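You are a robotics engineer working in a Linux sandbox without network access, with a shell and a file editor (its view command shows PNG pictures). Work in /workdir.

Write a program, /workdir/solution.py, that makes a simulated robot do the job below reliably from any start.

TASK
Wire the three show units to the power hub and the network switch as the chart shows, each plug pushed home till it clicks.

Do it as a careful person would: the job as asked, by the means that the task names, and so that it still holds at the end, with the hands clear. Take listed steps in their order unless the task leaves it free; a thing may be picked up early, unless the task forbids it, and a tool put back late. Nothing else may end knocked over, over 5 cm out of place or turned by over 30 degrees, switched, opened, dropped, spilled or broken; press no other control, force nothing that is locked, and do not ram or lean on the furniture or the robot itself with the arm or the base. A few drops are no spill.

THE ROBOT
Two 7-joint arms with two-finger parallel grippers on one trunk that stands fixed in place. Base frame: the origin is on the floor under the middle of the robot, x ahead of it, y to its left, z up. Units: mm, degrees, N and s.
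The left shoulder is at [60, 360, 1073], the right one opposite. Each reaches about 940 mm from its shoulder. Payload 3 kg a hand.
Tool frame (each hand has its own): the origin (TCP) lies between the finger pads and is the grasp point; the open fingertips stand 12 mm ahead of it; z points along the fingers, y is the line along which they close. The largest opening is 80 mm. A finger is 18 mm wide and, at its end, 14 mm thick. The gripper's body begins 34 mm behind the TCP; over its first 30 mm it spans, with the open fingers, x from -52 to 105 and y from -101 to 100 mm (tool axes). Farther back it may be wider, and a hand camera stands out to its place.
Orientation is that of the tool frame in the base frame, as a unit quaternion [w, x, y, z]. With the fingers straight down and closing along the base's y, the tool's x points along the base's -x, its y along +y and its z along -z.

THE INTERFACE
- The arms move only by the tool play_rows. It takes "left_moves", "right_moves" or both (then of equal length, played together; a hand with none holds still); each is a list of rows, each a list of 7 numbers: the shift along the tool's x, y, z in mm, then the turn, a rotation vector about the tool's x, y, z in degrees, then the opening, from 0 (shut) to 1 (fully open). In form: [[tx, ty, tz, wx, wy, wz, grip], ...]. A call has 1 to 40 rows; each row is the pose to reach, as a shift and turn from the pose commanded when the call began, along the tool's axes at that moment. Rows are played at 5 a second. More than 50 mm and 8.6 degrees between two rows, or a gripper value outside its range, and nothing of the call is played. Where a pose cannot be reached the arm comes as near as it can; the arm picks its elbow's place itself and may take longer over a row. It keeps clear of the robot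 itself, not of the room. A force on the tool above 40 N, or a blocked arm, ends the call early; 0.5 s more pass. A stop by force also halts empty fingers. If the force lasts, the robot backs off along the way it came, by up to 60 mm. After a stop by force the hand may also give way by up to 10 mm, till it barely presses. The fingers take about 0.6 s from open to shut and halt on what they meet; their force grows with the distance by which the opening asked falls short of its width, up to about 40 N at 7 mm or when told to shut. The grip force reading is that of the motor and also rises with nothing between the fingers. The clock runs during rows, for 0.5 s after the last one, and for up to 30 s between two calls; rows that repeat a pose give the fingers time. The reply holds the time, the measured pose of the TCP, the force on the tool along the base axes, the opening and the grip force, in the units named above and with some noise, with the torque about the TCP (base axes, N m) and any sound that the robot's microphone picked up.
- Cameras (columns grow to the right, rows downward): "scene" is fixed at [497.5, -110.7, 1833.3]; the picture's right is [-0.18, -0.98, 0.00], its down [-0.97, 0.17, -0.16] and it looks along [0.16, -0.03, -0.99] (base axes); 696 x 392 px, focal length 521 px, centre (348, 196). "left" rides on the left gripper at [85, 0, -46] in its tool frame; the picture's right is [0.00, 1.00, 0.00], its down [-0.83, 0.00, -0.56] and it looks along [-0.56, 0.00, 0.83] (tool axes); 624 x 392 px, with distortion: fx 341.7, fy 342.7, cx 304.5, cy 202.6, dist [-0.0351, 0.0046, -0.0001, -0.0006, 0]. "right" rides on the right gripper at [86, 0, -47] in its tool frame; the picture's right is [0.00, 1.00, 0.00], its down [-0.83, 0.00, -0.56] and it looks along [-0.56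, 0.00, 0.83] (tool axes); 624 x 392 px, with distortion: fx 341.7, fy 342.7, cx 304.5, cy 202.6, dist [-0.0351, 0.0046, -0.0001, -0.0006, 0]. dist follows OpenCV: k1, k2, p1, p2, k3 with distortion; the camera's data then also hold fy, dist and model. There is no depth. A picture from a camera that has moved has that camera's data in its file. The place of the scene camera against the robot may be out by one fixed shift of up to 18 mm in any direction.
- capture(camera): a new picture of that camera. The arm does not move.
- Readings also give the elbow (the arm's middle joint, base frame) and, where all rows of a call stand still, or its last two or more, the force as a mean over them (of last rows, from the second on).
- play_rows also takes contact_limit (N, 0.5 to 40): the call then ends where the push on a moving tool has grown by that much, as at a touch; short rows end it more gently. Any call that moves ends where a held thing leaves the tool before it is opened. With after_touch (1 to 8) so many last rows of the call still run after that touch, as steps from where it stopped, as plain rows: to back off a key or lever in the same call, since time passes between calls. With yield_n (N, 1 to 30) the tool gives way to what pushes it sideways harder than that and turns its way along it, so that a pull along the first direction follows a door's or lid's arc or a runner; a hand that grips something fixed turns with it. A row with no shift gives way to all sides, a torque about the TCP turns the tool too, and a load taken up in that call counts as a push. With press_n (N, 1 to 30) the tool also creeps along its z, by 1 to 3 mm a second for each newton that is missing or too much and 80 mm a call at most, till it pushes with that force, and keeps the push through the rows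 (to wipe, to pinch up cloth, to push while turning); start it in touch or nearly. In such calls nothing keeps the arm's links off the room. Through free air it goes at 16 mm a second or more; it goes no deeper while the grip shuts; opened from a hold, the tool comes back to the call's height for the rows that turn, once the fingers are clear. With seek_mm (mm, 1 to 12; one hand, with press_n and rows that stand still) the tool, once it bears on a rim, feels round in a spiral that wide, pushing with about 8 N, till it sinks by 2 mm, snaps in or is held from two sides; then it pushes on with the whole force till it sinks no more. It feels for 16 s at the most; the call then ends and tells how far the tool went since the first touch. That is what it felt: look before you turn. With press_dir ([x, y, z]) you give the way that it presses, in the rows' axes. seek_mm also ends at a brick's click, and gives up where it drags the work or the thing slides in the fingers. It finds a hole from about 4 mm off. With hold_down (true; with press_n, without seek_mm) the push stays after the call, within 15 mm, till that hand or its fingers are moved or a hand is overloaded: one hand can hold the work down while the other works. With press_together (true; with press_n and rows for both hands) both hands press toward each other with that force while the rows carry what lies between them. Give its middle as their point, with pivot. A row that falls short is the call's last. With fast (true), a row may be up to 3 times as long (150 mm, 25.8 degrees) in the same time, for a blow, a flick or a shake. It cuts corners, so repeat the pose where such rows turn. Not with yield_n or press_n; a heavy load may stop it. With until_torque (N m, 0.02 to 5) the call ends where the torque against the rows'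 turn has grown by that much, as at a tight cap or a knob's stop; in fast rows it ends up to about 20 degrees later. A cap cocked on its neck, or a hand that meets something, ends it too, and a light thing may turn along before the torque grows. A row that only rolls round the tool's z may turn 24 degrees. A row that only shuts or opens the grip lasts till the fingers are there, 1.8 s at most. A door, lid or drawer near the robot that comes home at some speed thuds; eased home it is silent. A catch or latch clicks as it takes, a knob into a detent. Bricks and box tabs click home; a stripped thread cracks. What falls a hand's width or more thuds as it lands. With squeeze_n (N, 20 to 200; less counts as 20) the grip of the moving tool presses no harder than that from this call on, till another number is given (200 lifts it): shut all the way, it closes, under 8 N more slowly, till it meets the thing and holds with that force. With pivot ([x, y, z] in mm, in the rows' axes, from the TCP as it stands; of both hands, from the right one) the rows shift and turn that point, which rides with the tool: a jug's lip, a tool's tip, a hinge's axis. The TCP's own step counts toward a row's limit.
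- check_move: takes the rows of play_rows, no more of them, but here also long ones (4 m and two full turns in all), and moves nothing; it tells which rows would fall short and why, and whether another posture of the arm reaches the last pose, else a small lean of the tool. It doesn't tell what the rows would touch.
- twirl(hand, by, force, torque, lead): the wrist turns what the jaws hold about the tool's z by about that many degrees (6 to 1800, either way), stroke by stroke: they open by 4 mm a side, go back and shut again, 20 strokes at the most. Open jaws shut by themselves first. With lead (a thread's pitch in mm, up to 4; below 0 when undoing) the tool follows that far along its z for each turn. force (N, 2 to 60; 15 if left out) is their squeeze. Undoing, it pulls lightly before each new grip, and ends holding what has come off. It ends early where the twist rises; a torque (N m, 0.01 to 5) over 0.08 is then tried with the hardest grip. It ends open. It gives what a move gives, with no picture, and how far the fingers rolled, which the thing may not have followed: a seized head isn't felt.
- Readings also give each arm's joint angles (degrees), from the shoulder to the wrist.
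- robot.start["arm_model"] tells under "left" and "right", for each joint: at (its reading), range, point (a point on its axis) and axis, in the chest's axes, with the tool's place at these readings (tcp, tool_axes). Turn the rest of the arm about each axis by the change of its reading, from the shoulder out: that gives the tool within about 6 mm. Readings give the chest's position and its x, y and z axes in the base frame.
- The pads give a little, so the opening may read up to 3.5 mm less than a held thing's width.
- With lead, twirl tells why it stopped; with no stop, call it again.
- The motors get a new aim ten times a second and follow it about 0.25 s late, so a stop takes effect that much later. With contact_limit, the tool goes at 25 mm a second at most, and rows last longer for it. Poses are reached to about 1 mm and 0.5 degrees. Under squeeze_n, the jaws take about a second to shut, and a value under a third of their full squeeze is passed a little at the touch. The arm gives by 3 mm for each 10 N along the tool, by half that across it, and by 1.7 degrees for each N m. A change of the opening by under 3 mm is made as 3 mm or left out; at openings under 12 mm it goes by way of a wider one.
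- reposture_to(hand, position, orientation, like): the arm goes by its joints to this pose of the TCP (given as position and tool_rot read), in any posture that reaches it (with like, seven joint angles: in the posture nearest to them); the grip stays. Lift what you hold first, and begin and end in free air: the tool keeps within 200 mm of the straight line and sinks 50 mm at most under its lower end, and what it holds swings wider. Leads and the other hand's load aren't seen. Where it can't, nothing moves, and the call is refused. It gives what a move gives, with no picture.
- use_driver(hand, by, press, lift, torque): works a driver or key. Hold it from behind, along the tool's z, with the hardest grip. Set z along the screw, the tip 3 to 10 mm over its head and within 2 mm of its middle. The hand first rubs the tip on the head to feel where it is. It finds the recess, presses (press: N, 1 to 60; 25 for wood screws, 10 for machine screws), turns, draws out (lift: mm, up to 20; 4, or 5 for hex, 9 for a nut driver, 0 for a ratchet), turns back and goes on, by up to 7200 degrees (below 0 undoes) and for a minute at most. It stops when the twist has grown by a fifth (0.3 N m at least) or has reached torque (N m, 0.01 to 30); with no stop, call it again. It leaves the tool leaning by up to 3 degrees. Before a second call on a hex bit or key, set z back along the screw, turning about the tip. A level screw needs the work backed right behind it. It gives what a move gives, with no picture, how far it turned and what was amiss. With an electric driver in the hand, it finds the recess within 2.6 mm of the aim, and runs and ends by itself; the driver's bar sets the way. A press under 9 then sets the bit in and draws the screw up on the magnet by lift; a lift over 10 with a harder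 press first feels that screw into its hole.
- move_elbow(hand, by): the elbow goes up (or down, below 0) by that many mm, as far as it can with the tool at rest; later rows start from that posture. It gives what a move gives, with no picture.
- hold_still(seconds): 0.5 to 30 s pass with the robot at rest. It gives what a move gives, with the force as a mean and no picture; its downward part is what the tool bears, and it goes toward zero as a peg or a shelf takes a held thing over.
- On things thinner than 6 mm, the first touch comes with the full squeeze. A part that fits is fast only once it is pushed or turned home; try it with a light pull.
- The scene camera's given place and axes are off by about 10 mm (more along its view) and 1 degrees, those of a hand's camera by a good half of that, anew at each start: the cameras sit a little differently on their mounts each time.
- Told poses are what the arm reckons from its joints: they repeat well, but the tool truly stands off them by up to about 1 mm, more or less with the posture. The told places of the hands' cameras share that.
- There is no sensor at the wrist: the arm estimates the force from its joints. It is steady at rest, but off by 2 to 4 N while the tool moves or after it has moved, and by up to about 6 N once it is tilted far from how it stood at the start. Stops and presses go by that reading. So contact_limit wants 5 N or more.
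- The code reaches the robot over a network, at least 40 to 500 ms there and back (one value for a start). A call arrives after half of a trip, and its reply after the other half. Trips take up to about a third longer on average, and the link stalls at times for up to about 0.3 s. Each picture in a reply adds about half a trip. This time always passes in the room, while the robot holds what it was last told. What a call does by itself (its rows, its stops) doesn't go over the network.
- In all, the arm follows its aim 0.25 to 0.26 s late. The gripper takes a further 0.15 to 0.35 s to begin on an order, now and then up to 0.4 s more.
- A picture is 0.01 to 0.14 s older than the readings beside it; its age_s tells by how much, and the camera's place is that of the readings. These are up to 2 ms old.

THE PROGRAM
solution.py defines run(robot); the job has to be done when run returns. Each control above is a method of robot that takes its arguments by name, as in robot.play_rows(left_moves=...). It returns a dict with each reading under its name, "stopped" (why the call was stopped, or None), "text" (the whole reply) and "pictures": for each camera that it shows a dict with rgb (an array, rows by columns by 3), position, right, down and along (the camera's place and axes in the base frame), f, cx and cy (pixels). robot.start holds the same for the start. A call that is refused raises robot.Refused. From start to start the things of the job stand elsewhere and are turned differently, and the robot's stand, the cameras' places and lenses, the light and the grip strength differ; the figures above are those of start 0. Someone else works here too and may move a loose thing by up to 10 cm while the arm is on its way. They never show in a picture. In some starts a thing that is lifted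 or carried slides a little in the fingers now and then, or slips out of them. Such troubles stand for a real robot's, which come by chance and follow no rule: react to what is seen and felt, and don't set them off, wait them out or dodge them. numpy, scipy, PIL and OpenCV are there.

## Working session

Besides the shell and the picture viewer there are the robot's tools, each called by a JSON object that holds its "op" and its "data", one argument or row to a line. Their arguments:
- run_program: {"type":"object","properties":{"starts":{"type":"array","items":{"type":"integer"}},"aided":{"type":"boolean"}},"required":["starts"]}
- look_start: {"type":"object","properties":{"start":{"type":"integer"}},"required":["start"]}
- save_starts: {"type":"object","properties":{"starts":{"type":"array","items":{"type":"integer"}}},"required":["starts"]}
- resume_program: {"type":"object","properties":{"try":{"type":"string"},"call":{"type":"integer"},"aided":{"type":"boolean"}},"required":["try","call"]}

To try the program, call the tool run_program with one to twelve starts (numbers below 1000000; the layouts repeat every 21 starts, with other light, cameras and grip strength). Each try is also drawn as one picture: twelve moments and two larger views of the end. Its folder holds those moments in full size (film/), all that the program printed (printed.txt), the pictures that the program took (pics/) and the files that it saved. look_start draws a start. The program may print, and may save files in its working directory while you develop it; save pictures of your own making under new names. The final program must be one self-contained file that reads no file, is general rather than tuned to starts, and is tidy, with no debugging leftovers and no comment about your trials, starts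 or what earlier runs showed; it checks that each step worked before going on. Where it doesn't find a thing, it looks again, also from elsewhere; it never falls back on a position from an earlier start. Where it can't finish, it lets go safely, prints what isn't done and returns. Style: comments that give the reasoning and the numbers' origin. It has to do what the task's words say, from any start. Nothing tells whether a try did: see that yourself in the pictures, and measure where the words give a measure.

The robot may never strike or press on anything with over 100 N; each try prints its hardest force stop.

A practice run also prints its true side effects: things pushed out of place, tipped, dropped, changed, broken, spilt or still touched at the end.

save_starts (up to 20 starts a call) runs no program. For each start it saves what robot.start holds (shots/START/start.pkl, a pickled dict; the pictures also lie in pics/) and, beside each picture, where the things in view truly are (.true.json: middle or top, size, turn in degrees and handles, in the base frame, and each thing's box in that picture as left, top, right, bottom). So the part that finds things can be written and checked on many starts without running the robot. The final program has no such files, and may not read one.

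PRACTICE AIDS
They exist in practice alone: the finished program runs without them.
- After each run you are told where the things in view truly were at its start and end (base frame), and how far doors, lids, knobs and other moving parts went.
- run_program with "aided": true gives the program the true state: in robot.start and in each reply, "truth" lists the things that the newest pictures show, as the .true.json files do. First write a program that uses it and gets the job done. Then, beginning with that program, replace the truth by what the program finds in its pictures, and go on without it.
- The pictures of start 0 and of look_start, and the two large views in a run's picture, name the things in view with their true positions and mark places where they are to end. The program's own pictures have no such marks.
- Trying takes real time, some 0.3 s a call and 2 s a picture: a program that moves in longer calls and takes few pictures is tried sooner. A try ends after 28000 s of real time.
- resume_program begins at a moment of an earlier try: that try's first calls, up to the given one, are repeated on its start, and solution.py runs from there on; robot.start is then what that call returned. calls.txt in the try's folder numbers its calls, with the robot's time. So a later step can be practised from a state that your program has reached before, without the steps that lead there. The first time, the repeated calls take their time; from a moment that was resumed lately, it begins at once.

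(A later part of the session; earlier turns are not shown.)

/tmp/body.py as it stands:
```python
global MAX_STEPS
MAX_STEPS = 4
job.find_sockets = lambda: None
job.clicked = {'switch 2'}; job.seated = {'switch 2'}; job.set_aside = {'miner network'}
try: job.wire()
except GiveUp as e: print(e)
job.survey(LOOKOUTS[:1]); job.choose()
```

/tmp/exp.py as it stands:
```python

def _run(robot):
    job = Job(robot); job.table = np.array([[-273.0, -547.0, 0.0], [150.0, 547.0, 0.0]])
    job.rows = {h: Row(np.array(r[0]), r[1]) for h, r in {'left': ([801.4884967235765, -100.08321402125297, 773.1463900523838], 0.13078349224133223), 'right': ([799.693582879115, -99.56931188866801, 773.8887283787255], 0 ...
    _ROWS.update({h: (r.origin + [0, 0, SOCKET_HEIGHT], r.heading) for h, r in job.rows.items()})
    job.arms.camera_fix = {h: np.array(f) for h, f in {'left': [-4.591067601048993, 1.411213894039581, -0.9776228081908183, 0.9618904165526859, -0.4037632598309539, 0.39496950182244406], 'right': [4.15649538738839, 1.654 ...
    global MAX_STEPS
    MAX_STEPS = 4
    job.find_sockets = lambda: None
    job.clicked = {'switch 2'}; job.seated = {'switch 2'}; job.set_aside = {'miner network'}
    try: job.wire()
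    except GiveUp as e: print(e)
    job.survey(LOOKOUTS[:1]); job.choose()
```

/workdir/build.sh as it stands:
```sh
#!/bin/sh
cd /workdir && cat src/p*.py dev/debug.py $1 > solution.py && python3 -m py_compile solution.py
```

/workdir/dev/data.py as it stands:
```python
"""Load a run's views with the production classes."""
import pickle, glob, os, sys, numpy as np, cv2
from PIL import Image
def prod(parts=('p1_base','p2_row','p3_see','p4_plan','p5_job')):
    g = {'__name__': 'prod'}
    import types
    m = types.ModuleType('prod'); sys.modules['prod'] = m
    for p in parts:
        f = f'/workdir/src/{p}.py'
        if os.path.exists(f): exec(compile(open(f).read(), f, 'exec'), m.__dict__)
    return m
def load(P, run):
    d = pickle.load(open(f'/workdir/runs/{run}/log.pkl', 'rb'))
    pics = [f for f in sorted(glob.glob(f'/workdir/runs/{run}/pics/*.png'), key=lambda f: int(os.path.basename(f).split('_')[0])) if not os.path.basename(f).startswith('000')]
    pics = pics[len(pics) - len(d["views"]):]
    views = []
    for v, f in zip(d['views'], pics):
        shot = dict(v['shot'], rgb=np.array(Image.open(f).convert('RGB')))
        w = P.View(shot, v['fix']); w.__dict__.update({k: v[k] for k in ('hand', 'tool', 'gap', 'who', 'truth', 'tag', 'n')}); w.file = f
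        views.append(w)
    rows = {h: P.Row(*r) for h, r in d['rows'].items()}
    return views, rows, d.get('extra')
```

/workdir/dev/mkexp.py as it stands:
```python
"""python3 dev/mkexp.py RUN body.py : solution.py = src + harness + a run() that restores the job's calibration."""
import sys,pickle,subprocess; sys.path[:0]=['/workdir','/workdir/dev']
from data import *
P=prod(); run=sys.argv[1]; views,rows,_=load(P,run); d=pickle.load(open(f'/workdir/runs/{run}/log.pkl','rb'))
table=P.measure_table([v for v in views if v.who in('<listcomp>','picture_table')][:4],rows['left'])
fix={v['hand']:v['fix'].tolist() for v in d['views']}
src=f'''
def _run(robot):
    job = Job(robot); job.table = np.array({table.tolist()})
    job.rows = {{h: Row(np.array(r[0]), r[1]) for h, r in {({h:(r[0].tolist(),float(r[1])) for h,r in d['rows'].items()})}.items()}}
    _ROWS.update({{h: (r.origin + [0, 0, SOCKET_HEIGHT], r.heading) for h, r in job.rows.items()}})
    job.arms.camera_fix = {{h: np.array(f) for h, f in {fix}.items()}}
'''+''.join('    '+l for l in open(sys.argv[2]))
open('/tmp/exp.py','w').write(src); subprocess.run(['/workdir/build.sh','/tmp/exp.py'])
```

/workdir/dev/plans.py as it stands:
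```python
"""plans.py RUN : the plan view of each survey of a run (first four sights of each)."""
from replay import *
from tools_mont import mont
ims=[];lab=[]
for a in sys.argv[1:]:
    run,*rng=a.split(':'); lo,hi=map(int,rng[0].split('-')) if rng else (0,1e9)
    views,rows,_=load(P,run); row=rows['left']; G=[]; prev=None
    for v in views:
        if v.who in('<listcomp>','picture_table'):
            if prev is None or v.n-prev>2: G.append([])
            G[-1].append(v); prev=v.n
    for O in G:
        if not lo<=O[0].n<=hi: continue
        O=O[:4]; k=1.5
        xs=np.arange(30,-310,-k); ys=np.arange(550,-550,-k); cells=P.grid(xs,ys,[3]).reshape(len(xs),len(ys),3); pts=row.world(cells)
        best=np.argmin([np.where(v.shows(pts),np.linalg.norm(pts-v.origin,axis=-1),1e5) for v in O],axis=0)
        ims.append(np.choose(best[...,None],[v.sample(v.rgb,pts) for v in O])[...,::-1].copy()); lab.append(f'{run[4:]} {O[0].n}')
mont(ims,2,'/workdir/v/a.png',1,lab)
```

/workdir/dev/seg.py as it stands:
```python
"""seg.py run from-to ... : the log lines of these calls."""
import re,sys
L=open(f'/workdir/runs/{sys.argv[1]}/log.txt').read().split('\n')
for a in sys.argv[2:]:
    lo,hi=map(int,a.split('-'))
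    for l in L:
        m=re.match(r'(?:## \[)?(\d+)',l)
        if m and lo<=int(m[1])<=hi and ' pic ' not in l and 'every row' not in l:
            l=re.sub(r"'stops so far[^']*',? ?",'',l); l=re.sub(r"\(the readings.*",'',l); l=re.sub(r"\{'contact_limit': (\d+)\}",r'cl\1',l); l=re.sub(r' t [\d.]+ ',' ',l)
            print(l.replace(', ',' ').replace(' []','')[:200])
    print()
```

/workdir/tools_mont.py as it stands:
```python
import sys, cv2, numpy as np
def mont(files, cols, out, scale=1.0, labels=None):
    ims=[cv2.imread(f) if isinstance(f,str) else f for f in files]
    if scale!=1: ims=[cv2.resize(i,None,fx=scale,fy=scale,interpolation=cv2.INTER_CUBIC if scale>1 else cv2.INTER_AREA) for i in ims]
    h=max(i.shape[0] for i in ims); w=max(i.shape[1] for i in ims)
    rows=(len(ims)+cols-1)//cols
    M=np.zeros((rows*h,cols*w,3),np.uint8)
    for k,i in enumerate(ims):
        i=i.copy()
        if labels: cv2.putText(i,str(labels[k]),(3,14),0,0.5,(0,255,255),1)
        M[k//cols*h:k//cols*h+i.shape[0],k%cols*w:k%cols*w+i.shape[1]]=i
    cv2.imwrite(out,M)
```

```bash
cd /workdir && python3 dev/seg.py 022_start165 18-36; python3 dev/steps.py 022_start165; cd dev; python3 plans.py 021_start175 022_start165
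```

```text
18 look_closely right  [706.6 -480.7 829.5] F [-2.6 1.0 1.1] gap 79.9
## [19 t=404] measured blue[660.8 -448.6 747.7] h-32 t-10.9 r2 m0.83
## [20 t=404] grasp right [658.4 -447.0 755.3] h-32 p-1 r0 w14.0 q5.0 DIRECT c0.0
21 touch_down right  [658.8 -446.3 796.3] F [-1.9 3.0 0.5] gap 21.1
22 touch_down right  [658.5 -447.8 777.0] F [-1.5 1.7 0.3] gap 21.1
23 touch_down right cl8 [659.0 -446.8 755.3] F [-0.8 1.3 -0.2] gap 21.1
24 pick right  [659.0 -446.8 755.3] F [0.1 1.5 -1.1] gap 13.2
25 pick right cl16 [639.3 -435.3 825.7] F [-0.7 2.6 -0.4] gap 13.2
26 draw_out right cl14 [680.6 -273.9 1110.7] F [-1.1 0.5 -1.2] gap 13.0
27 draw_out right cl14 [680.5 -369.5 977.9] F [-0.6 4.1 -0.9] gap 13.0
28 push_home right cl14 [760.5 -429.5 781.1] F [-1.6 2.1 -0.2] gap 13.2
29 push_home right cl10 [770.5 -429.8 780.6] F [-2.5 2.6 -1.2] gap 13.2
30 press right {'seek_mm': 5 'press_n': 27} [785.7 -430.2 781.2] F [-6.3 1.5 0.0] gap 13.0 ['the right tool went since the first touch: [10.1 -0.1 2.1]' 'heard: snap' 'stopped in row 5 (right hand): i
31 let_go right  [785.8 -430.0 780.8] F [-1.8 1.7 -1.7] gap 22.1
32 withdraw right  [783.6 -430.8 849.9] F [-1.6 2.8 -0.3] gap 22.1
33 picture_table left+right  [596.8 324.4 946.3] F [0.4 0.6 0.6] gap 79.9
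36 picture_table left+right  [595.7 39.4 945.7] F [2.4 0.8 -1.0] gap 79.9

== 022_start165
  12 R blue[661 -447 745] h-36 m0.75 -> switch 3 DRAG | z747.7 t-10.9 r2 m0.83 | p-1 r0 w14.0 q5.0 D c0.0 gap13.2 draw_out SNAP
  38 R blue[666 -151 745] h89 m0.70 -> miner network | z749.1 t-11.0 r-9 m0.79 | p-1 r-0 w14.0 q5.0 D c0.0 gap13.2 nosnap nosnap lay_down
  67 R blue[694 -169 745] h68 m0.71 -> miner network | z746.2 t-1.8 r1 m0.80 | p8 r0 w14.0 q5.0 D c0.0 gap13.0 SNAP
  91 R green[648 -190 745] h47 m0.61 -> node network | z746.5 t-2.5 r3 m0.76 | p1 r8 w14.0 q3.3 D c0.7 gap13.2 nosnap SNAP
[110 t=643] too many steps failed
 116 L yellow[668 98 745] h82 m0.45 -> server network ASIDE
[116 t=647] END real 678 cpu 30
```

View /workdir/v/a.png

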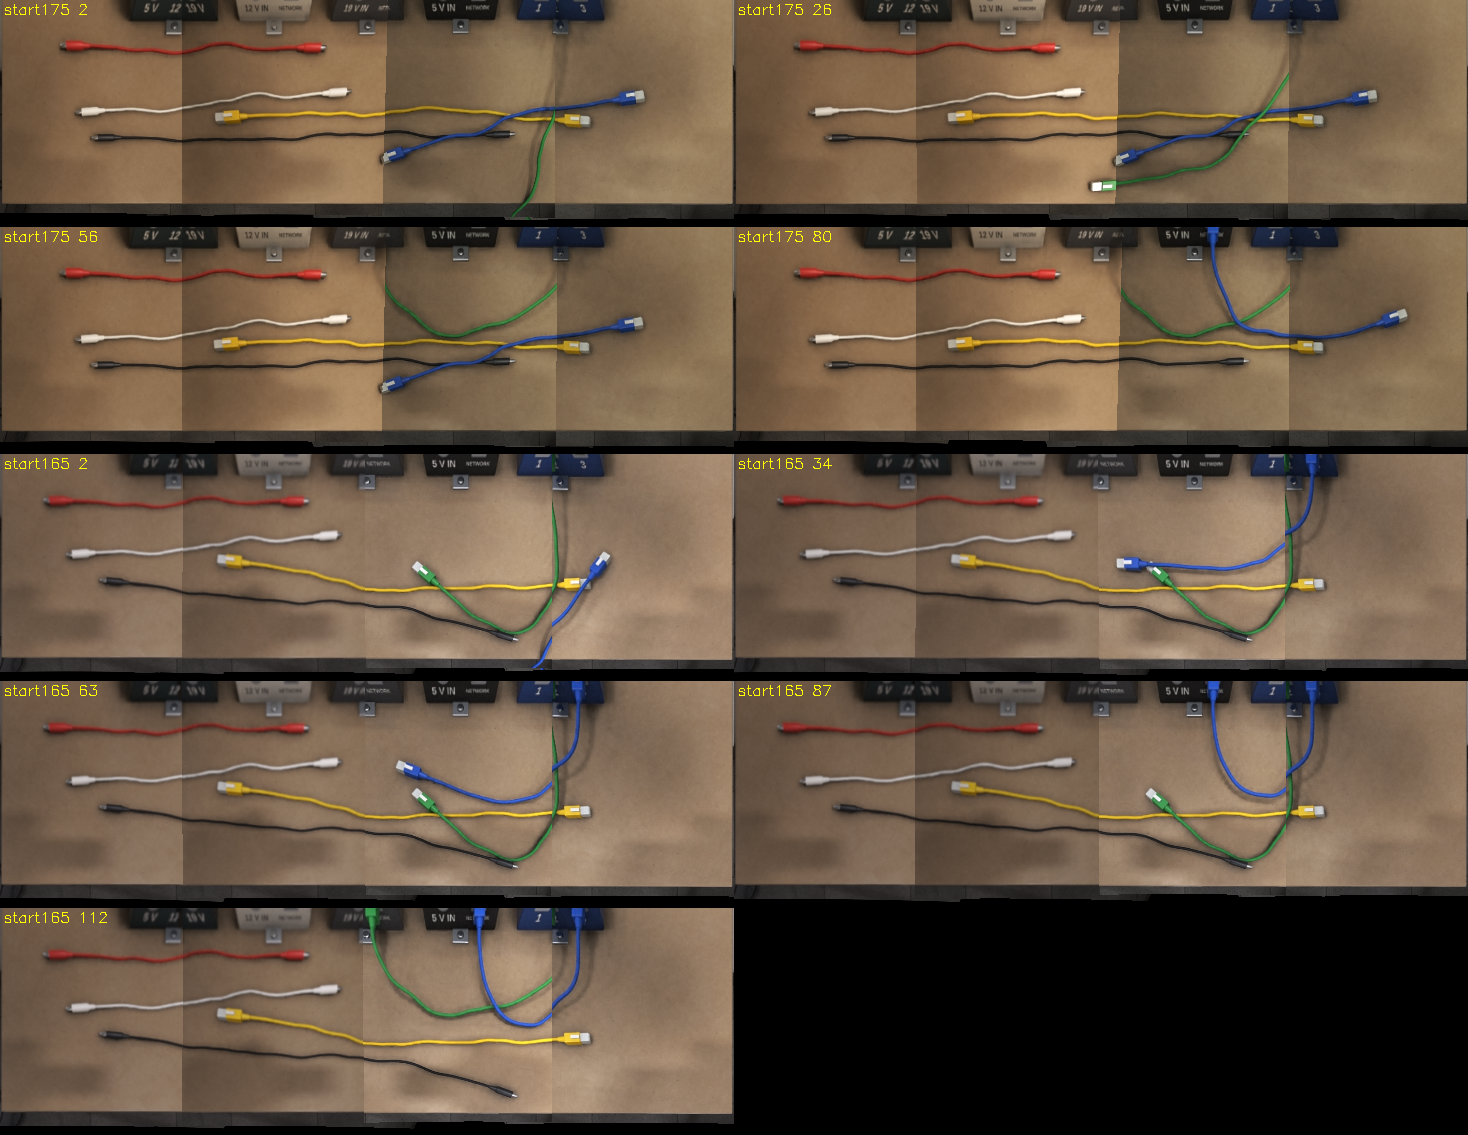

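```bash
cd /workdir && sed -i 's/MAX_STEPS = 4/MAX_STEPS = 2/' /tmp/body.py && python3 dev/mkexp.py 019_start175 /tmp/body.py
```

```text
(no output)
```

{"op": "resume_program", "data": {
  "try": "019_start175",
  "call": 99
}}

```text
start 175: the program ran to its end; ended at 325 s after 60 calls; force stops 0; side effects: none; picture: runs/023_start175/film.png
truly, at the start (base frame, mm): red power lead middle [758.0, 311.0, 743.0]; red power plug middle [760.0, 489.0, 745.0], turned 0.0 degrees; red power plug middle [757.0, 133.0, 745.0], turned 180.0 degrees; blue network lead middle [681.0, -180.0, 743.0]; blue network plug middle [682.0, -359.0, 746.0], turned -180.0 degrees; blue network plug middle [681.0, 0.0, 746.0], turned 0.0 degrees; white power lead middle [676.0, 281.0, 743.0]; white power plug middle [690.0, 96.0, 745.0], turned -176.0 degrees; white power plug middle [662.0, 466.0, 745.0], turned 4.0 degrees; yellow network lead middle [658.0, -3.0, 743.0]; yellow network plug middle [653.0, 254.0, 746.0], turned 5.0 degrees; yellow network plug middle [647.0, -260.0, 746.0], turned 177.0 degrees; black power lead middle [625.0, 153.0, 742.0]; black power plug middle [623.0, 449.0, 745.0], turned 1.0 degrees; black power plug middle [628.0, -143.0, 745.0], turned -179.0 degrees; green network lead middle [790.0, -253.0, 745.0]
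truly, at the end (base frame, mm): red power lead middle [758.0, 311.0, 743.0]; red power plug middle [760.0, 489.0, 745.0], turned 0.0 degrees; red power plug middle [757.0, 133.0, 745.0], turned 180.0 degrees; blue network lead middle [647.0, -167.0, 746.0]; blue network plug middle [681.0, -343.0, 746.0], turned -172.0 degrees; blue network plug middle [598.0, 6.0, 747.0], turned 20.0 degrees; white power lead middle [676.0, 281.0, 743.0]; white power plug middle [690.0, 96.0, 745.0], turned -176.0 degrees; white power plug middle [662.0, 466.0, 745.0], turned 4.0 degrees; yellow network lead middle [656.0, -2.0, 743.0]; yellow network plug middle [653.0, 256.0, 746.0], turned 5.0 degrees; yellow network plug middle [647.0, -259.0, 746.0], turned 176.0 degrees; black power lead middle [625.0, 153.0, 742.0]; black power plug middle [623.0, 449.0, 745.0], turned 1.0 degrees; black power plug middle [628.0, -143.0, 745.0], turned -179.0 degrees; green network lead middle [665.0, -134.0, 756.0]
```

```bash
cd /workdir && python3 dev/steps.py 023_start175; python3 dev/seg.py 023_start175 20-60 | grep -v -e picture_table -e look_clo | cut -c1-150; cd dev; python3 plans.py 023_start175
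```

```text
== 023_start175
  12 L green[685 -65 745] h11 m0.31 -> node network | z747.5 t-2.9 r-90 m0.79 | p1 r-0 w11.5 q3.7 move c10.2 gap15.6
  32 L green[684 -58 745] h22 m0.58 -> node network | z746.9 t-7.1 r5 m0.80 | p10 r0 w4.4 q5.0 move c11.2 gap3.2 lay_down
[54 t=318] too many steps failed
  60 L green[695 41 745] h60 m0.56 -> node network
[60 t=324] END real 312 cpu 18
## [20 t=248] grasp left [679.0 -66.1 756.0] h10 p1 r-0 w11.5 q3.7 move c10.2
21 touch_down left  [678.4 -66.0 796.4] F [-0.5 -0.4 0.4] gap 18.2 
22 touch_down left  [678.7 -66.6 777.9] F [0.6 -0.5 0.6] gap 18.2 
23 touch_down left cl8 [679.3 -66.3 757.3] F [-1.4 -0.4 4.9] gap 18.4 
24 pick left  [679.4 -65.7 757.5] F [-1.2 -0.6 3.7] gap 15.6 
25 let_go left  [679.5 -65.2 757.3] F [-0.7 -0.4 4.0] gap 18.6 
26 withdraw left  [678.7 -65.0 848.5] F [0.3 -0.6 0.7] gap 18.6 
## [32 t=268] step left green[684.3 -58.0 745.4] h22 t0.0 r0 m0.58 -> node network c0.0
33 park right  [597.0 -374.7 946.0] F [-1.2 -0.2 1.1] gap 79.4 
## [39 t=284] measured green[683.2 -57.2 746.9] h22 t-7.1 r5 m0.80
## [44 t=290] grasp left [650.9 -70.4 758.0] h22 p10 r0 w4.4 q5.0 move c11.2
45 touch_down left  [645.2 -73.1 798.2] F [0.1 -0.2 0.7] gap 12.9 
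46 touch_down left  [646.8 -71.7 779.3] F [-0.3 -0.9 0.9] gap 12.9 
47 touch_down left cl8 [651.2 -70.4 758.2] F [0.5 -1.3 0.3] gap 12.9 
48 pick left  [651.1 -70.5 758.2] F [0.5 -1.3 0.3] gap 3.2 
49 pick left cl16 [622.5 -81.8 825.4] F [-0.1 -1.2 -0.3] gap 3.2 
50 lay_down left cl14 [684.0 6.6 807.5] F [0.3 -0.7 -0.3] gap 3.2 
51 lay_down left  [683.8 6.2 775.1] F [-0.3 -0.3 0.1] gap 3.2 
52 lay_down left cl7 [684.0 6.5 755.8] F [-0.2 -0.6 0.6] gap 3.2 
53 let_go left  [683.9 6.6 755.6] F [-0.6 -0.6 0.7] gap 24.3 
54 withdraw left  [682.4 2.3 849.1] F [0.8 -0.5 0.0] gap 24.3 
## [54 t=318] too many steps failed
## [60 t=324] step left green[695.2 41.4 745.4] h60 t0.0 r0 m0.56 -> node network c0.0
## [60 t=324] END real 312 cpu 18
```

View /workdir/v/a.png

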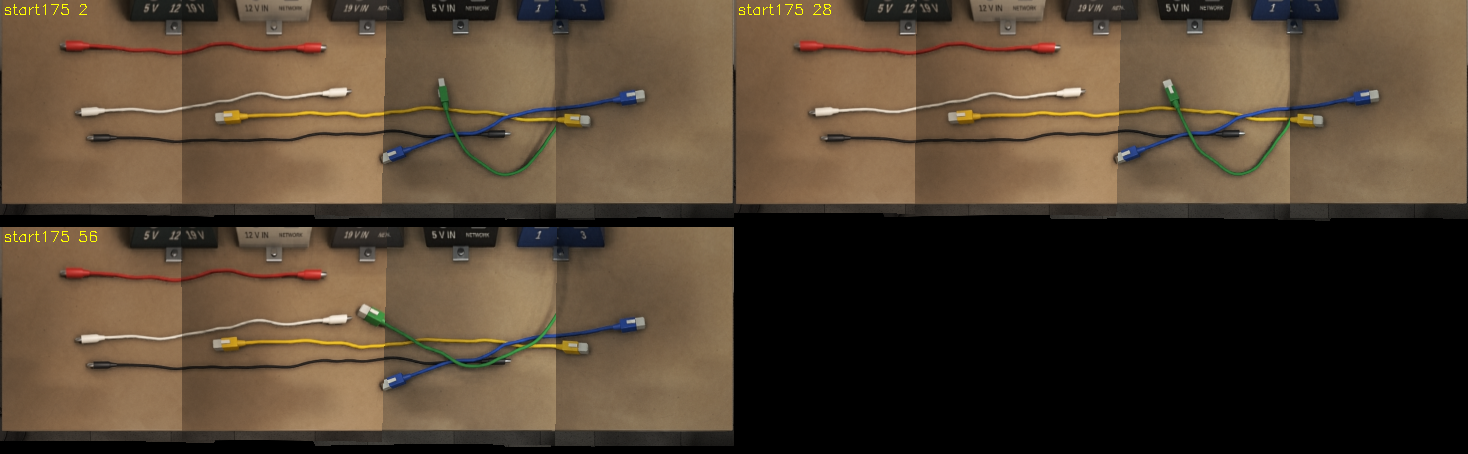

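```bash
cd /workdir && ./build.sh && rm -rf src_024 && cp -r src src_024
```

```text
(no output)
```

{"op": "run_program", "data": {
  "starts": [193,196,207,199,195,190,192,194,198,209,191,197]
}}

```text
start 193: the program ran to its end; ended at 1120 s after 640 calls; force stops 0; side effects: none; picture: runs/024_start193/film.png
truly, at the start (base frame, mm): red power lead middle [693.0, 144.0, 744.0]; red power plug middle [627.0, 310.0, 746.0], turned 22.0 degrees; red power plug middle [753.0, -23.0, 745.0], turned -159.0 degrees; blue network lead middle [682.0, -369.0, 743.0]; blue network plug middle [666.0, -548.0, 746.0], turned 176.0 degrees; blue network plug middle [697.0, -191.0, 746.0], turned -5.0 degrees; white power lead middle [624.0, 142.0, 744.0]; white power plug middle [576.0, -37.0, 746.0], turned 166.0 degrees; white power plug middle [668.0, 323.0, 745.0], turned -10.0 degrees; yellow network lead middle [616.0, -75.0, 743.0]; yellow network plug middle [576.0, 180.0, 746.0], turned 8.0 degrees; yellow network plug middle [654.0, -329.0, 746.0], turned -171.0 degrees; black power lead middle [654.0, -149.0, 744.0]; black power plug middle [593.0, 140.0, 745.0], turned 22.0 degrees; black power plug middle [686.0, -443.0, 746.0], turned -176.0 degrees; green network lead middle [758.0, -332.0, 743.0]
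truly, at the end (base frame, mm): red power lead middle [697.0, 131.0, 757.0]; red power plug middle [788.0, 190.0, 774.0], turned -90.0 degrees; red power plug middle [788.0, 64.0, 774.0], turned -88.0 degrees; blue network lead middle [716.0, -323.0, 756.0]; blue network plug middle [790.0, -430.0, 775.0], turned -90.0 degrees; blue network plug middle [790.0, -264.0, 775.0], turned -91.0 degrees; white power lead middle [707.0, 39.0, 760.0]; white power plug middle [788.0, -76.0, 774.0], turned -91.0 degrees; white power plug middle [788.0, 150.0, 774.0], turned -89.0 degrees; yellow network lead middle [695.0, -166.0, 756.0]; yellow network plug middle [789.0, 16.0, 775.0], turned -90.0 degrees; yellow network plug middle [790.0, -350.0, 775.0], turned -90.0 degrees; black power lead middle [734.0, -29.0, 764.0]; black power plug middle [788.0, 229.0, 774.0], turned -88.0 degrees; black power plug middle [788.0, -216.0, 774.0], turned -90.0 degrees; green network lead middle [721.0, -273.0, 759.0]

start 196: the program ran to its end; ended at 1039 s after 490 calls; force stops 1, the hardest at 40 N; side effects: none; picture: runs/024_start196/film.png
truly, at the start (base frame, mm): red power lead middle [758.0, 311.0, 743.0]; red power plug middle [760.0, 489.0, 745.0], turned 0.0 degrees; red power plug middle [757.0, 133.0, 745.0], turned 180.0 degrees; blue network lead middle [681.0, -180.0, 743.0]; blue network plug middle [682.0, -359.0, 746.0], turned -180.0 degrees; blue network plug middle [681.0, 0.0, 746.0], turned 0.0 degrees; white power lead middle [676.0, 281.0, 743.0]; white power plug middle [690.0, 96.0, 745.0], turned -176.0 degrees; white power plug middle [662.0, 466.0, 745.0], turned 4.0 degrees; yellow network lead middle [658.0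, -3.0, 743.0]; yellow network plug middle [653.0, 254.0, 746.0], turned 5.0 degrees; yellow network plug middle [647.0, -260.0, 746.0], turned 177.0 degrees; black power lead middle [625.0, 153.0, 742.0]; black power plug middle [623.0, 449.0, 745.0], turned 1.0 degrees; black power plug middle [628.0, -143.0, 745.0], turned -179.0 degrees; green network lead middle [790.0, -253.0, 745.0]
truly, at the end (base frame, mm): red power lead middle [697.0, 282.0, 757.0]; red power plug middle [788.0, 340.0, 774.0], turned -90.0 degrees; red power plug middle [788.0, 214.0, 774.0], turned -90.0 degrees; blue network lead middle [702.0, -193.0, 758.0]; blue network plug middle [790.0, -280.0, 775.0], turned -90.0 degrees; blue network plug middle [790.0, -114.0, 775.0], turned -90.0 degrees; white power lead middle [707.0, 190.0, 760.0]; white power plug middle [788.0, 74.0, 774.0], turned -90.0 degrees; white power plug middle [788.0, 300.0, 774.0], turned -90.0 degrees; yellow network lead middle [695.0, -17.0, 757.0]; yellow network plug middle [789.0, 166.0, 775.0], turned -90.0 degrees; yellow network plug middle [790.0, -200.0, 775.0], turned -90.0 degrees; black power lead middle [688.0, 156.0, 755.0]; black power plug middle [788.0, 380.0, 774.0], turned -90.0 degrees; black power plug middle [788.0, -66.0, 774.0], turned -90.0 degrees; green network lead middle [704.0, -106.0, 757.0]

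start 207: the program ran to its end; ended at 975 s after 492 calls; force stops 1, the hardest at 40 N; side effects: none; picture: runs/024_start207/film.png
truly, at the start (base frame, mm): red power lead middle [758.0, 185.0, 743.0]; red power plug middle [758.0, 363.0, 745.0], turned 0.0 degrees; red power plug middle [758.0, 8.0, 745.0], turned -180.0 degrees; blue network lead middle [617.0, -268.0, 746.0]; blue network plug middle [579.0, -439.0, 747.0], turned 111.0 degrees; blue network plug middle [712.0, -120.0, 747.0], turned 46.0 degrees; white power lead middle [693.0, 144.0, 743.0]; white power plug middle [707.0, -41.0, 745.0], turned -176.0 degrees; white power plug middle [679.0, 330.0, 745.0], turned 4.0 degrees; yellow network lead middle [641.0, -159.0, 743.0]; yellow network plug middle [667.0, 96.0, 746.0], turned -5.0 degrees; yellow network plug middle [637.0, -416.0, 746.0], turned -176.0 degrees; black power lead middle [610.0, -15.0, 742.0]; black power plug middle [638.0, 279.0, 745.0], turned -6.0 degrees; black power plug middle [581.0, -309.0, 745.0], turned 173.0 degrees; green network lead middle [742.0, -338.0, 743.0]
truly, at the end (base frame, mm): red power lead middle [705.0, 101.0, 759.0]; red power plug middle [788.0, 64.0, 774.0], turned -89.0 degrees; blue network lead middle [702.0, -344.0, 759.0]; blue network plug middle [790.0, -430.0, 775.0], turned -90.0 degrees; blue network plug middle [790.0, -264.0, 775.0], turned -90.0 degrees; white power lead middle [710.0, 44.0, 756.0]; white power plug middle [788.0, -76.0, 774.0], turned -90.0 degrees; white power plug middle [788.0, 150.0, 773.0], turned -90.0 degrees; yellow network lead middle [695.0, -167.0, 756.0]; yellow network plug middle [790.0, 16.0, 775.0],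 turned -90.0 degrees; yellow network plug middle [790.0, -350.0, 775.0], turned -90.0 degrees; black power lead middle [688.0, 6.0, 753.0]; black power plug middle [788.0, 230.0, 774.0], turned -90.0 degrees; black power plug middle [788.0, -216.0, 773.0], turned -90.0 degrees; green network lead middle [704.0, -256.0, 757.0]; green network plug middle [790.0, -124.0, 775.0], turned -90.0 degrees

start 199: the program ran to its end; ended at 1013 s after 473 calls; force stops 0; side effects: none; picture: runs/024_start199/film.png
truly, at the start (base frame, mm): red power lead middle [748.0, 203.0, 743.0]; red power plug middle [740.0, 380.0, 745.0], turned 2.0 degrees; red power plug middle [755.0, 25.0, 745.0], turned -178.0 degrees; blue network lead middle [600.0, -157.0, 743.0]; blue network plug middle [621.0, -335.0, 746.0], turned -173.0 degrees; blue network plug middle [580.0, 21.0, 750.0], turned 7.0 degrees; white power lead middle [706.0, 198.0, 743.0]; white power plug middle [712.0, 12.0, 745.0], turned -178.0 degrees; white power plug middle [700.0, 384.0, 745.0], turned 2.0 degrees; yellow network lead middle [661.0, -9.0, 743.0]; yellow network plug middle [664.0, 249.0, 746.0], turned -1.0 degrees; yellow network plug middle [658.0, -266.0, 746.0], turned 179.0 degrees; black power lead middle [568.0, -47.0, 742.0]; black power plug middle [616.0, 245.0, 745.0], turned -6.0 degrees; black power plug middle [553.0, -339.0, 745.0], turned -172.0 degrees; green network lead middle [725.0, -265.0, 743.0]
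truly, at the end (base frame, mm): red power lead middle [705.0, 151.0, 759.0]; red power plug middle [788.0, 114.0, 774.0], turned -89.0 degrees; blue network lead middle [701.0, -293.0, 762.0]; blue network plug middle [790.0, -380.0, 775.0], turned -90.0 degrees; blue network plug middle [790.0, -214.0, 775.0], turned -90.0 degrees; white power lead middle [710.0, 95.0, 756.0]; white power plug middle [788.0, -26.0, 774.0], turned -90.0 degrees; white power plug middle [788.0, 200.0, 774.0], turned -90.0 degrees; yellow network lead middle [695.0, -117.0, 755.0]; yellow network plug middle [790.0, 66.0, 775.0], turned -90.0 degrees; yellow network plug middle [790.0, -300.0, 775.0], turned -90.0 degrees; black power lead middle [688.0, 57.0, 753.0]; black power plug middle [788.0, 280.0, 774.0], turned -90.0 degrees; black power plug middle [788.0, -166.0, 774.0], turned -90.0 degrees; green network lead middle [704.0, -206.0, 757.0]; green network plug middle [790.0, -74.0, 775.0], turned -90.0 degrees

start 195: the program ran to its end; ended at 987 s after 494 calls; force stops 0; side effects: none; picture: runs/024_start195/film.png
truly, at the start (base frame, mm): red power lead middle [741.0, 295.0, 743.0]; red power plug middle [726.0, 472.0, 745.0], turned 5.0 degrees; red power plug middle [756.0, 118.0, 745.0], turned -175.0 degrees; blue network lead middle [616.0, -182.0, 744.0]; blue network plug middle [663.0, -355.0, 746.0], turned -166.0 degrees; blue network plug middle [579.0, -7.0, 747.0], turned 7.0 degrees; white power lead middle [662.0, 252.0, 743.0]; white power plug middle [655.0, 67.0, 745.0], turned 173.0 degrees; white power plug middle [646.0, 437.0, 745.0], turned 8.0 degrees; yellow network lead middle [734.0, -4.0, 745.0];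 yellow network plug middle [696.0, 251.0, 747.0], turned 98.0 degrees; yellow network plug middle [775.0, -259.0, 747.0], turned 118.0 degrees; black power lead middle [599.0, 51.0, 742.0]; black power plug middle [591.0, 346.0, 745.0], turned 4.0 degrees; black power plug middle [571.0, -240.0, 745.0], turned 171.0 degrees; green network lead middle [760.0, -203.0, 744.0]
truly, at the end (base frame, mm): red power lead middle [697.0, 282.0, 757.0]; red power plug middle [788.0, 340.0, 774.0], turned -90.0 degrees; red power plug middle [788.0, 214.0, 774.0], turned -90.0 degrees; blue network lead middle [701.0, -193.0, 762.0]; blue network plug middle [790.0, -280.0, 775.0], turned -90.0 degrees; blue network plug middle [790.0, -114.0, 775.0], turned -90.0 degrees; white power lead middle [707.0, 189.0, 762.0]; white power plug middle [788.0, 74.0, 774.0], turned -90.0 degrees; white power plug middle [788.0, 300.0, 774.0], turned -90.0 degrees; yellow network lead middle [696.0, -16.0, 755.0]; yellow network plug middle [789.0, 166.0, 775.0], turned -89.0 degrees; yellow network plug middle [790.0, -200.0, 775.0], turned -90.0 degrees; black power lead middle [688.0, 157.0, 756.0]; black power plug middle [788.0, 380.0, 774.0], turned -90.0 degrees; black power plug middle [788.0, -66.0, 774.0], turned -90.0 degrees; green network lead middle [705.0, -108.0, 756.0]

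start 190: the program ran to its end; ended at 868 s after 423 calls; force stops 0; side effects: none; picture: runs/024_start190/film.png
truly, at the start (base frame, mm): red power lead middle [716.0, 273.0, 744.0]; red power plug middle [639.0, 432.0, 745.0], turned 29.0 degrees; red power plug middle [750.0, 103.0, 745.0], turned 178.0 degrees; blue network lead middle [616.0, -217.0, 744.0]; blue network plug middle [714.0, -365.0, 746.0], turned -137.0 degrees; blue network plug middle [562.0, -48.0, 747.0], turned 9.0 degrees; white power lead middle [698.0, 242.0, 743.0]; white power plug middle [697.0, 57.0, 745.0], turned -171.0 degrees; white power plug middle [703.0, 427.0, 745.0], turned 6.0 degrees; yellow network lead middle [626.0, 41.0, 745.0]; yellow network plug middle [569.0, 290.0, 746.0], turned 11.0 degrees; yellow network plug middle [735.0, -189.0, 747.0], turned -139.0 degrees; black power lead middle [593.0, 14.0, 742.0]; black power plug middle [629.0, 307.0, 745.0], turned -7.0 degrees; black power plug middle [556.0, -279.0, 745.0], turned 173.0 degrees; green network lead middle [657.0, -213.0, 744.0]
truly, at the end (base frame, mm): red power lead middle [705.0, 201.0, 760.0]; red power plug middle [788.0, 290.0, 774.0], turned -90.0 degrees; red power plug middle [788.0, 164.0, 774.0], turned -89.0 degrees; blue network lead middle [701.0, -244.0, 762.0]; blue network plug middle [790.0, -330.0, 775.0], turned -90.0 degrees; blue network plug middle [790.0, -164.0, 775.0], turned -90.0 degrees; white power lead middle [710.0, 144.0, 756.0]; white power plug middle [788.0, 24.0, 774.0], turned -90.0 degrees; white power plug middle [788.0, 250.0, 774.0], turned -90.0 degrees; yellow network lead middle [695.0, -65.0, 756.0]; yellow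 network plug middle [790.0, 116.0, 775.0], turned -90.0 degrees; yellow network plug middle [789.0, -250.0, 775.0], turned -91.0 degrees; black power lead middle [689.0, 106.0, 753.0]; black power plug middle [788.0, 330.0, 774.0], turned -90.0 degrees; black power plug middle [788.0, -116.0, 774.0], turned -90.0 degrees; green network lead middle [704.0, -155.0, 757.0]

start 192: the program ran to its end; ended at 1057 s after 476 calls; force stops 0; side effects: none; picture: runs/024_start192/film.png
truly, at the start (base frame, mm): red power lead middle [755.0, 310.0, 743.0]; red power plug middle [751.0, 488.0, 745.0], turned 1.0 degrees; red power plug middle [759.0, 133.0, 745.0], turned -179.0 degrees; blue network lead middle [625.0, -146.0, 744.0]; blue network plug middle [655.0, -323.0, 746.0], turned -174.0 degrees; blue network plug middle [588.0, 29.0, 746.0], turned 11.0 degrees; white power lead middle [689.0, 274.0, 743.0]; white power plug middle [673.0, 89.0, 745.0], turned 175.0 degrees; white power plug middle [705.0, 459.0, 745.0], turned -5.0 degrees; yellow network lead middle [659.0, 57.0, 743.0]; yellow network plug middle [648.0, 314.0, 746.0], turned 3.0 degrees; yellow network plug middle [671.0, -200.0, 746.0], turned -177.0 degrees; black power lead middle [616.0, 87.0, 742.0]; black power plug middle [617.0, 382.0, 745.0], turned -1.0 degrees; black power plug middle [608.0, -208.0, 745.0], turned 178.0 degrees; green network lead middle [732.0, -141.0, 743.0]
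truly, at the end (base frame, mm): red power lead middle [697.0, 281.0, 757.0]; red power plug middle [788.0, 340.0, 774.0], turned -90.0 degrees; red power plug middle [788.0, 214.0, 774.0], turned -90.0 degrees; blue network lead middle [710.0, -175.0, 762.0]; blue network plug middle [790.0, -280.0, 775.0], turned -90.0 degrees; blue network plug middle [789.0, -113.0, 775.0], turned -95.0 degrees; white power lead middle [708.0, 183.0, 758.0]; white power plug middle [788.0, 74.0, 774.0], turned -90.0 degrees; white power plug middle [788.0, 300.0, 774.0], turned -89.0 degrees; yellow network lead middle [741.0, -32.0, 763.0]; yellow network plug middle [790.0, 166.0, 775.0], turned -90.0 degrees; yellow network plug middle [790.0, -200.0, 775.0], turned -90.0 degrees; black power lead middle [731.0, 119.0, 770.0]; black power plug middle [788.0, 380.0, 774.0], turned -89.0 degrees; black power plug middle [788.0, -66.0, 774.0], turned -90.0 degrees; green network lead middle [704.0, -105.0, 756.0]

start 194: the program ran to its end; ended at 1227 s after 525 calls; force stops 1, the hardest at 40 N; side effects: none; picture: runs/024_start194/film.png
truly, at the start (base frame, mm): red power lead middle [706.0, 279.0, 743.0]; red power plug middle [730.0, 456.0, 745.0], turned -8.0 degrees; red power plug middle [682.0, 103.0, 745.0], turned 172.0 degrees; blue network lead middle [678.0, -263.0, 743.0]; blue network plug middle [635.0, -436.0, 746.0], turned 161.0 degrees; blue network plug middle [700.0, -85.0, 746.0], turned -3.0 degrees; white power lead middle [589.0, 156.0, 744.0]; white power plug middle [607.0, -28.0, 746.0], turned -173.0 degrees; white power plug middle [573.0, 341.0, 745.0], turned 4.0 degrees; yellow network lead middle [658.0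, 31.0, 743.0]; yellow network plug middle [671.0, 288.0, 746.0], turned -3.0 degrees; yellow network plug middle [645.0, -227.0, 746.0], turned 177.0 degrees; black power lead middle [593.0, -21.0, 742.0]; black power plug middle [628.0, 273.0, 745.0], turned -5.0 degrees; black power plug middle [560.0, -315.0, 745.0], turned 174.0 degrees; green network lead middle [760.0, -163.0, 743.0]
truly, at the end (base frame, mm): red power lead middle [697.0, 232.0, 757.0]; red power plug middle [788.0, 290.0, 774.0], turned -90.0 degrees; red power plug middle [788.0, 164.0, 774.0], turned -90.0 degrees; blue network lead middle [701.0, -244.0, 762.0]; blue network plug middle [790.0, -330.0, 775.0], turned -90.0 degrees; blue network plug middle [790.0, -164.0, 775.0], turned -90.0 degrees; white power lead middle [707.0, 139.0, 761.0]; white power plug middle [788.0, 24.0, 774.0], turned -90.0 degrees; yellow network lead middle [695.0, -67.0, 755.0]; yellow network plug middle [790.0, 116.0, 775.0], turned -90.0 degrees; yellow network plug middle [789.0, -250.0, 775.0], turned -91.0 degrees; black power lead middle [688.0, 107.0, 756.0]; black power plug middle [788.0, 330.0, 774.0], turned -90.0 degrees; black power plug middle [788.0, -116.0, 774.0], turned -90.0 degrees; green network lead middle [704.0, -156.0, 757.0]; green network plug middle [789.0, -24.0, 775.0], turned -90.0 degrees

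start 198: the program ran to its end; ended at 1178 s after 620 calls; force stops 0; side effects: none; picture: runs/024_start198/film.png
truly, at the start (base frame, mm): red power lead middle [763.0, 249.0, 743.0]; red power plug middle [767.0, 427.0, 745.0], turned -1.0 degrees; red power plug middle [758.0, 71.0, 745.0], turned 179.0 degrees; blue network lead middle [739.0, -229.0, 770.0]; blue network plug middle [661.0, -385.0, 747.0], turned 159.0 degrees; blue network plug middle [837.0, -88.0, 810.0], turned -39.0 degrees; white power lead middle [642.0, 177.0, 743.0]; white power plug middle [648.0, -7.0, 745.0], turned -167.0 degrees; white power plug middle [667.0, 361.0, 745.0], turned -11.0 degrees; yellow network lead middle [704.0, 43.0, 743.0]; yellow network plug middle [746.0, 297.0, 746.0], turned -9.0 degrees; yellow network plug middle [662.0, -211.0, 746.0], turned 170.0 degrees; black power lead middle [634.0, -107.0, 743.0]; black power plug middle [607.0, 184.0, 745.0], turned 23.0 degrees; black power plug middle [631.0, -402.0, 745.0], turned -177.0 degrees; green network lead middle [620.0, -125.0, 745.0]
truly, at the end (base frame, mm): red power lead middle [750.0, 234.0, 756.0]; red power plug middle [788.0, 164.0, 774.0], turned -90.0 degrees; blue network lead middle [702.0, -243.0, 757.0]; blue network plug middle [790.0, -330.0, 775.0], turned -90.0 degrees; blue network plug middle [789.0, -164.0, 775.0], turned -90.0 degrees; white power lead middle [735.0, 151.0, 760.0]; white power plug middle [788.0, 24.0, 774.0], turned 86.0 degrees; white power plug middle [788.0, 250.0, 774.0], turned -90.0 degrees; yellow network lead middle [703.0, -64.0, 758.0]; yellow network plug middle [789.0, 116.0, 775.0], turned -90.0 degrees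; yellow network plug middle [789.0, -250.0, 775.0], turned -90.0 degrees; black power lead middle [706.0, 91.0, 752.0]; black power plug middle [788.0, -116.0, 774.0], turned -90.0 degrees; green network lead middle [704.0, -151.0, 759.0]; green network plug middle [790.0, -290.0, 775.0], turned -90.0 degrees

start 209: the program ran to its end; ended at 1441 s after 785 calls; force stops 0; side effects: none; picture: runs/024_start209/film.png
truly, at the start (base frame, mm): red power lead middle [753.0, 133.0, 743.0]; red power plug middle [765.0, 310.0, 745.0], turned -1.0 degrees; red power plug middle [735.0, -44.0, 745.0], turned 175.0 degrees; blue network lead middle [602.0, -211.0, 743.0]; blue network plug middle [623.0, -389.0, 746.0], turned -173.0 degrees; blue network plug middle [581.0, -32.0, 746.0], turned 7.0 degrees; white power lead middle [725.0, 186.0, 743.0]; white power plug middle [690.0, 3.0, 745.0], turned 168.0 degrees; white power plug middle [748.0, 370.0, 745.0], turned -6.0 degrees; yellow network lead middle [662.0, -198.0, 743.0]; yellow network plug middle [664.0, 59.0, 746.0], turned -1.0 degrees; yellow network plug middle [660.0, -456.0, 746.0], turned 179.0 degrees; black power lead middle [706.0, -17.0, 742.0]; black power plug middle [656.0, 274.0, 745.0], turned 10.0 degrees; black power plug middle [756.0, -309.0, 745.0], turned -170.0 degrees; green network lead middle [728.0, -336.0, 743.0]
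truly, at the end (base frame, mm): red power lead middle [703.0, 102.0, 766.0]; red power plug middle [788.0, 190.0, 774.0], turned -90.0 degrees; red power plug middle [788.0, 64.0, 774.0], turned -90.0 degrees; blue network lead middle [704.0, -330.0, 764.0]; blue network plug middle [790.0, -430.0, 775.0], turned -90.0 degrees; blue network plug middle [790.0, -264.0, 775.0], turned -90.0 degrees; white power lead middle [709.0, 45.0, 761.0]; white power plug middle [788.0, -76.0, 774.0], turned -90.0 degrees; white power plug middle [788.0, 150.0, 774.0], turned -90.0 degrees; yellow network lead middle [695.0, -166.0, 755.0]; yellow network plug middle [789.0, 16.0, 775.0], turned -90.0 degrees; yellow network plug middle [789.0, -350.0, 775.0], turned -90.0 degrees; black power lead middle [690.0, 5.0, 753.0]; black power plug middle [788.0, 230.0, 774.0], turned -90.0 degrees; black power plug middle [788.0, -216.0, 774.0], turned -89.0 degrees; green network lead middle [647.0, -240.0, 760.0]

start 191: the program ran to its end; ended at 1934 s after 1319 calls; force stops 1, the hardest at 40 N; side effects: wr black lead a on the floor; wr black lead b on the floor; picture: runs/024_start191/film.png
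truly, at the start (base frame, mm): red power lead middle [745.0, 241.0, 743.0]; red power plug middle [731.0, 418.0, 745.0], turned 5.0 degrees; red power plug middle [759.0, 64.0, 745.0], turned -175.0 degrees; blue network lead middle [719.0, -237.0, 745.0]; blue network plug middle [694.0, -414.0, 746.0], turned -180.0 degrees; blue network plug middle [784.0, -72.0, 747.0], turned -28.0 degrees; white power lead middle [683.0, 218.0, 743.0]; white power plug middle [672.0, 33.0, 745.0], turned 178.0 degrees; white power plug middle [687.0, 404.0, 745.0], turned 0.0 degrees; yellow network lead middle [630.0, -37.0, 744.0]; yellow network plug middle [665.0, 218.0, 746.0], turned -6.0 degrees; yellow network plug middle [587.0, -291.0, 747.0], turned 172.0 degrees; black power lead middle [594.0, -64.0, 742.0]; black power plug middle [553.0, 229.0, 745.0], turned 8.0 degrees; black power plug middle [638.0, -355.0, 745.0], turned -177.0 degrees; green network lead middle [743.0, -172.0, 743.0]
truly, at the end (base frame, mm): blue network lead middle [702.0, -242.0, 758.0]; blue network plug middle [789.0, -329.0, 775.0], turned -92.0 degrees; blue network plug middle [789.0, -164.0, 775.0], turned -90.0 degrees; white power lead middle [677.0, 147.0, 751.0]; white power plug middle [677.0, -24.0, 745.0], turned -166.0 degrees; yellow network lead middle [654.0, -71.0, 750.0]; yellow network plug middle [789.0, -250.0, 775.0], turned -90.0 degrees; black power lead middle [495.0, -375.0, 3.0]; black power plug middle [549.0, -640.0, 5.0], turned -9.0 degrees; green network lead middle [704.0, -157.0, 758.0]; green network plug middle [789.0, -24.0, 775.0], turned -89.0 degrees; green network plug middle [790.0, -290.0, 775.0], turned -90.0 degrees

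start 197: the program ran to its end; ended at 1120 s after 562 calls; force stops 1, the hardest at 40 N; side effects: none; picture: runs/024_start197/film.png
truly, at the start (base frame, mm): red power lead middle [776.0, 271.0, 743.0]; red power plug middle [821.0, 443.0, 745.0], turned -14.0 degrees; red power plug middle [735.0, 98.0, 745.0], turned 166.0 degrees; blue network lead middle [674.0, -189.0, 743.0]; blue network plug middle [655.0, -367.0, 746.0], turned 178.0 degrees; blue network plug middle [691.0, -10.0, 746.0], turned -1.0 degrees; white power lead middle [662.0, 238.0, 743.0]; white power plug middle [674.0, 53.0, 745.0], turned -176.0 degrees; white power plug middle [650.0, 423.0, 745.0], turned 4.0 degrees; yellow network lead middle [570.0, 45.0, 744.0]; yellow network plug middle [554.0, 300.0, 746.0], turned 0.0 degrees; yellow network plug middle [553.0, -206.0, 746.0], turned 163.0 degrees; black power lead middle [620.0, 9.0, 742.0]; black power plug middle [623.0, 303.0, 745.0], turned 10.0 degrees; black power plug middle [620.0, -286.0, 745.0], turned 180.0 degrees; green network lead middle [655.0, -157.0, 745.0]
truly, at the end (base frame, mm): red power lead middle [697.0, 221.0, 756.0]; red power plug middle [788.0, 290.0, 774.0], turned -90.0 degrees; red power plug middle [788.0, 164.0, 774.0], turned -89.0 degrees; blue network lead middle [705.0, -235.0, 758.0]; blue network plug middle [790.0, -330.0, 775.0], turned -90.0 degrees; blue network plug middle [789.0, -164.0, 775.0], turned -90.0 degrees; white power lead middle [707.0, 139.0, 759.0]; white power plug middle [788.0, 24.0, 774.0], turned -90.0 degrees; white power plug middle [788.0, 250.0, 774.0], turned -90.0 degrees; yellow network lead middle [698.0,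 -78.0, 757.0]; yellow network plug middle [790.0, 116.0, 775.0], turned -90.0 degrees; yellow network plug middle [790.0, -250.0, 775.0], turned -90.0 degrees; black power lead middle [688.0, 107.0, 755.0]; black power plug middle [788.0, 330.0, 774.0], turned -90.0 degrees; black power plug middle [788.0, -116.0, 774.0], turned -91.0 degrees; green network lead middle [704.0, -158.0, 759.0]
```

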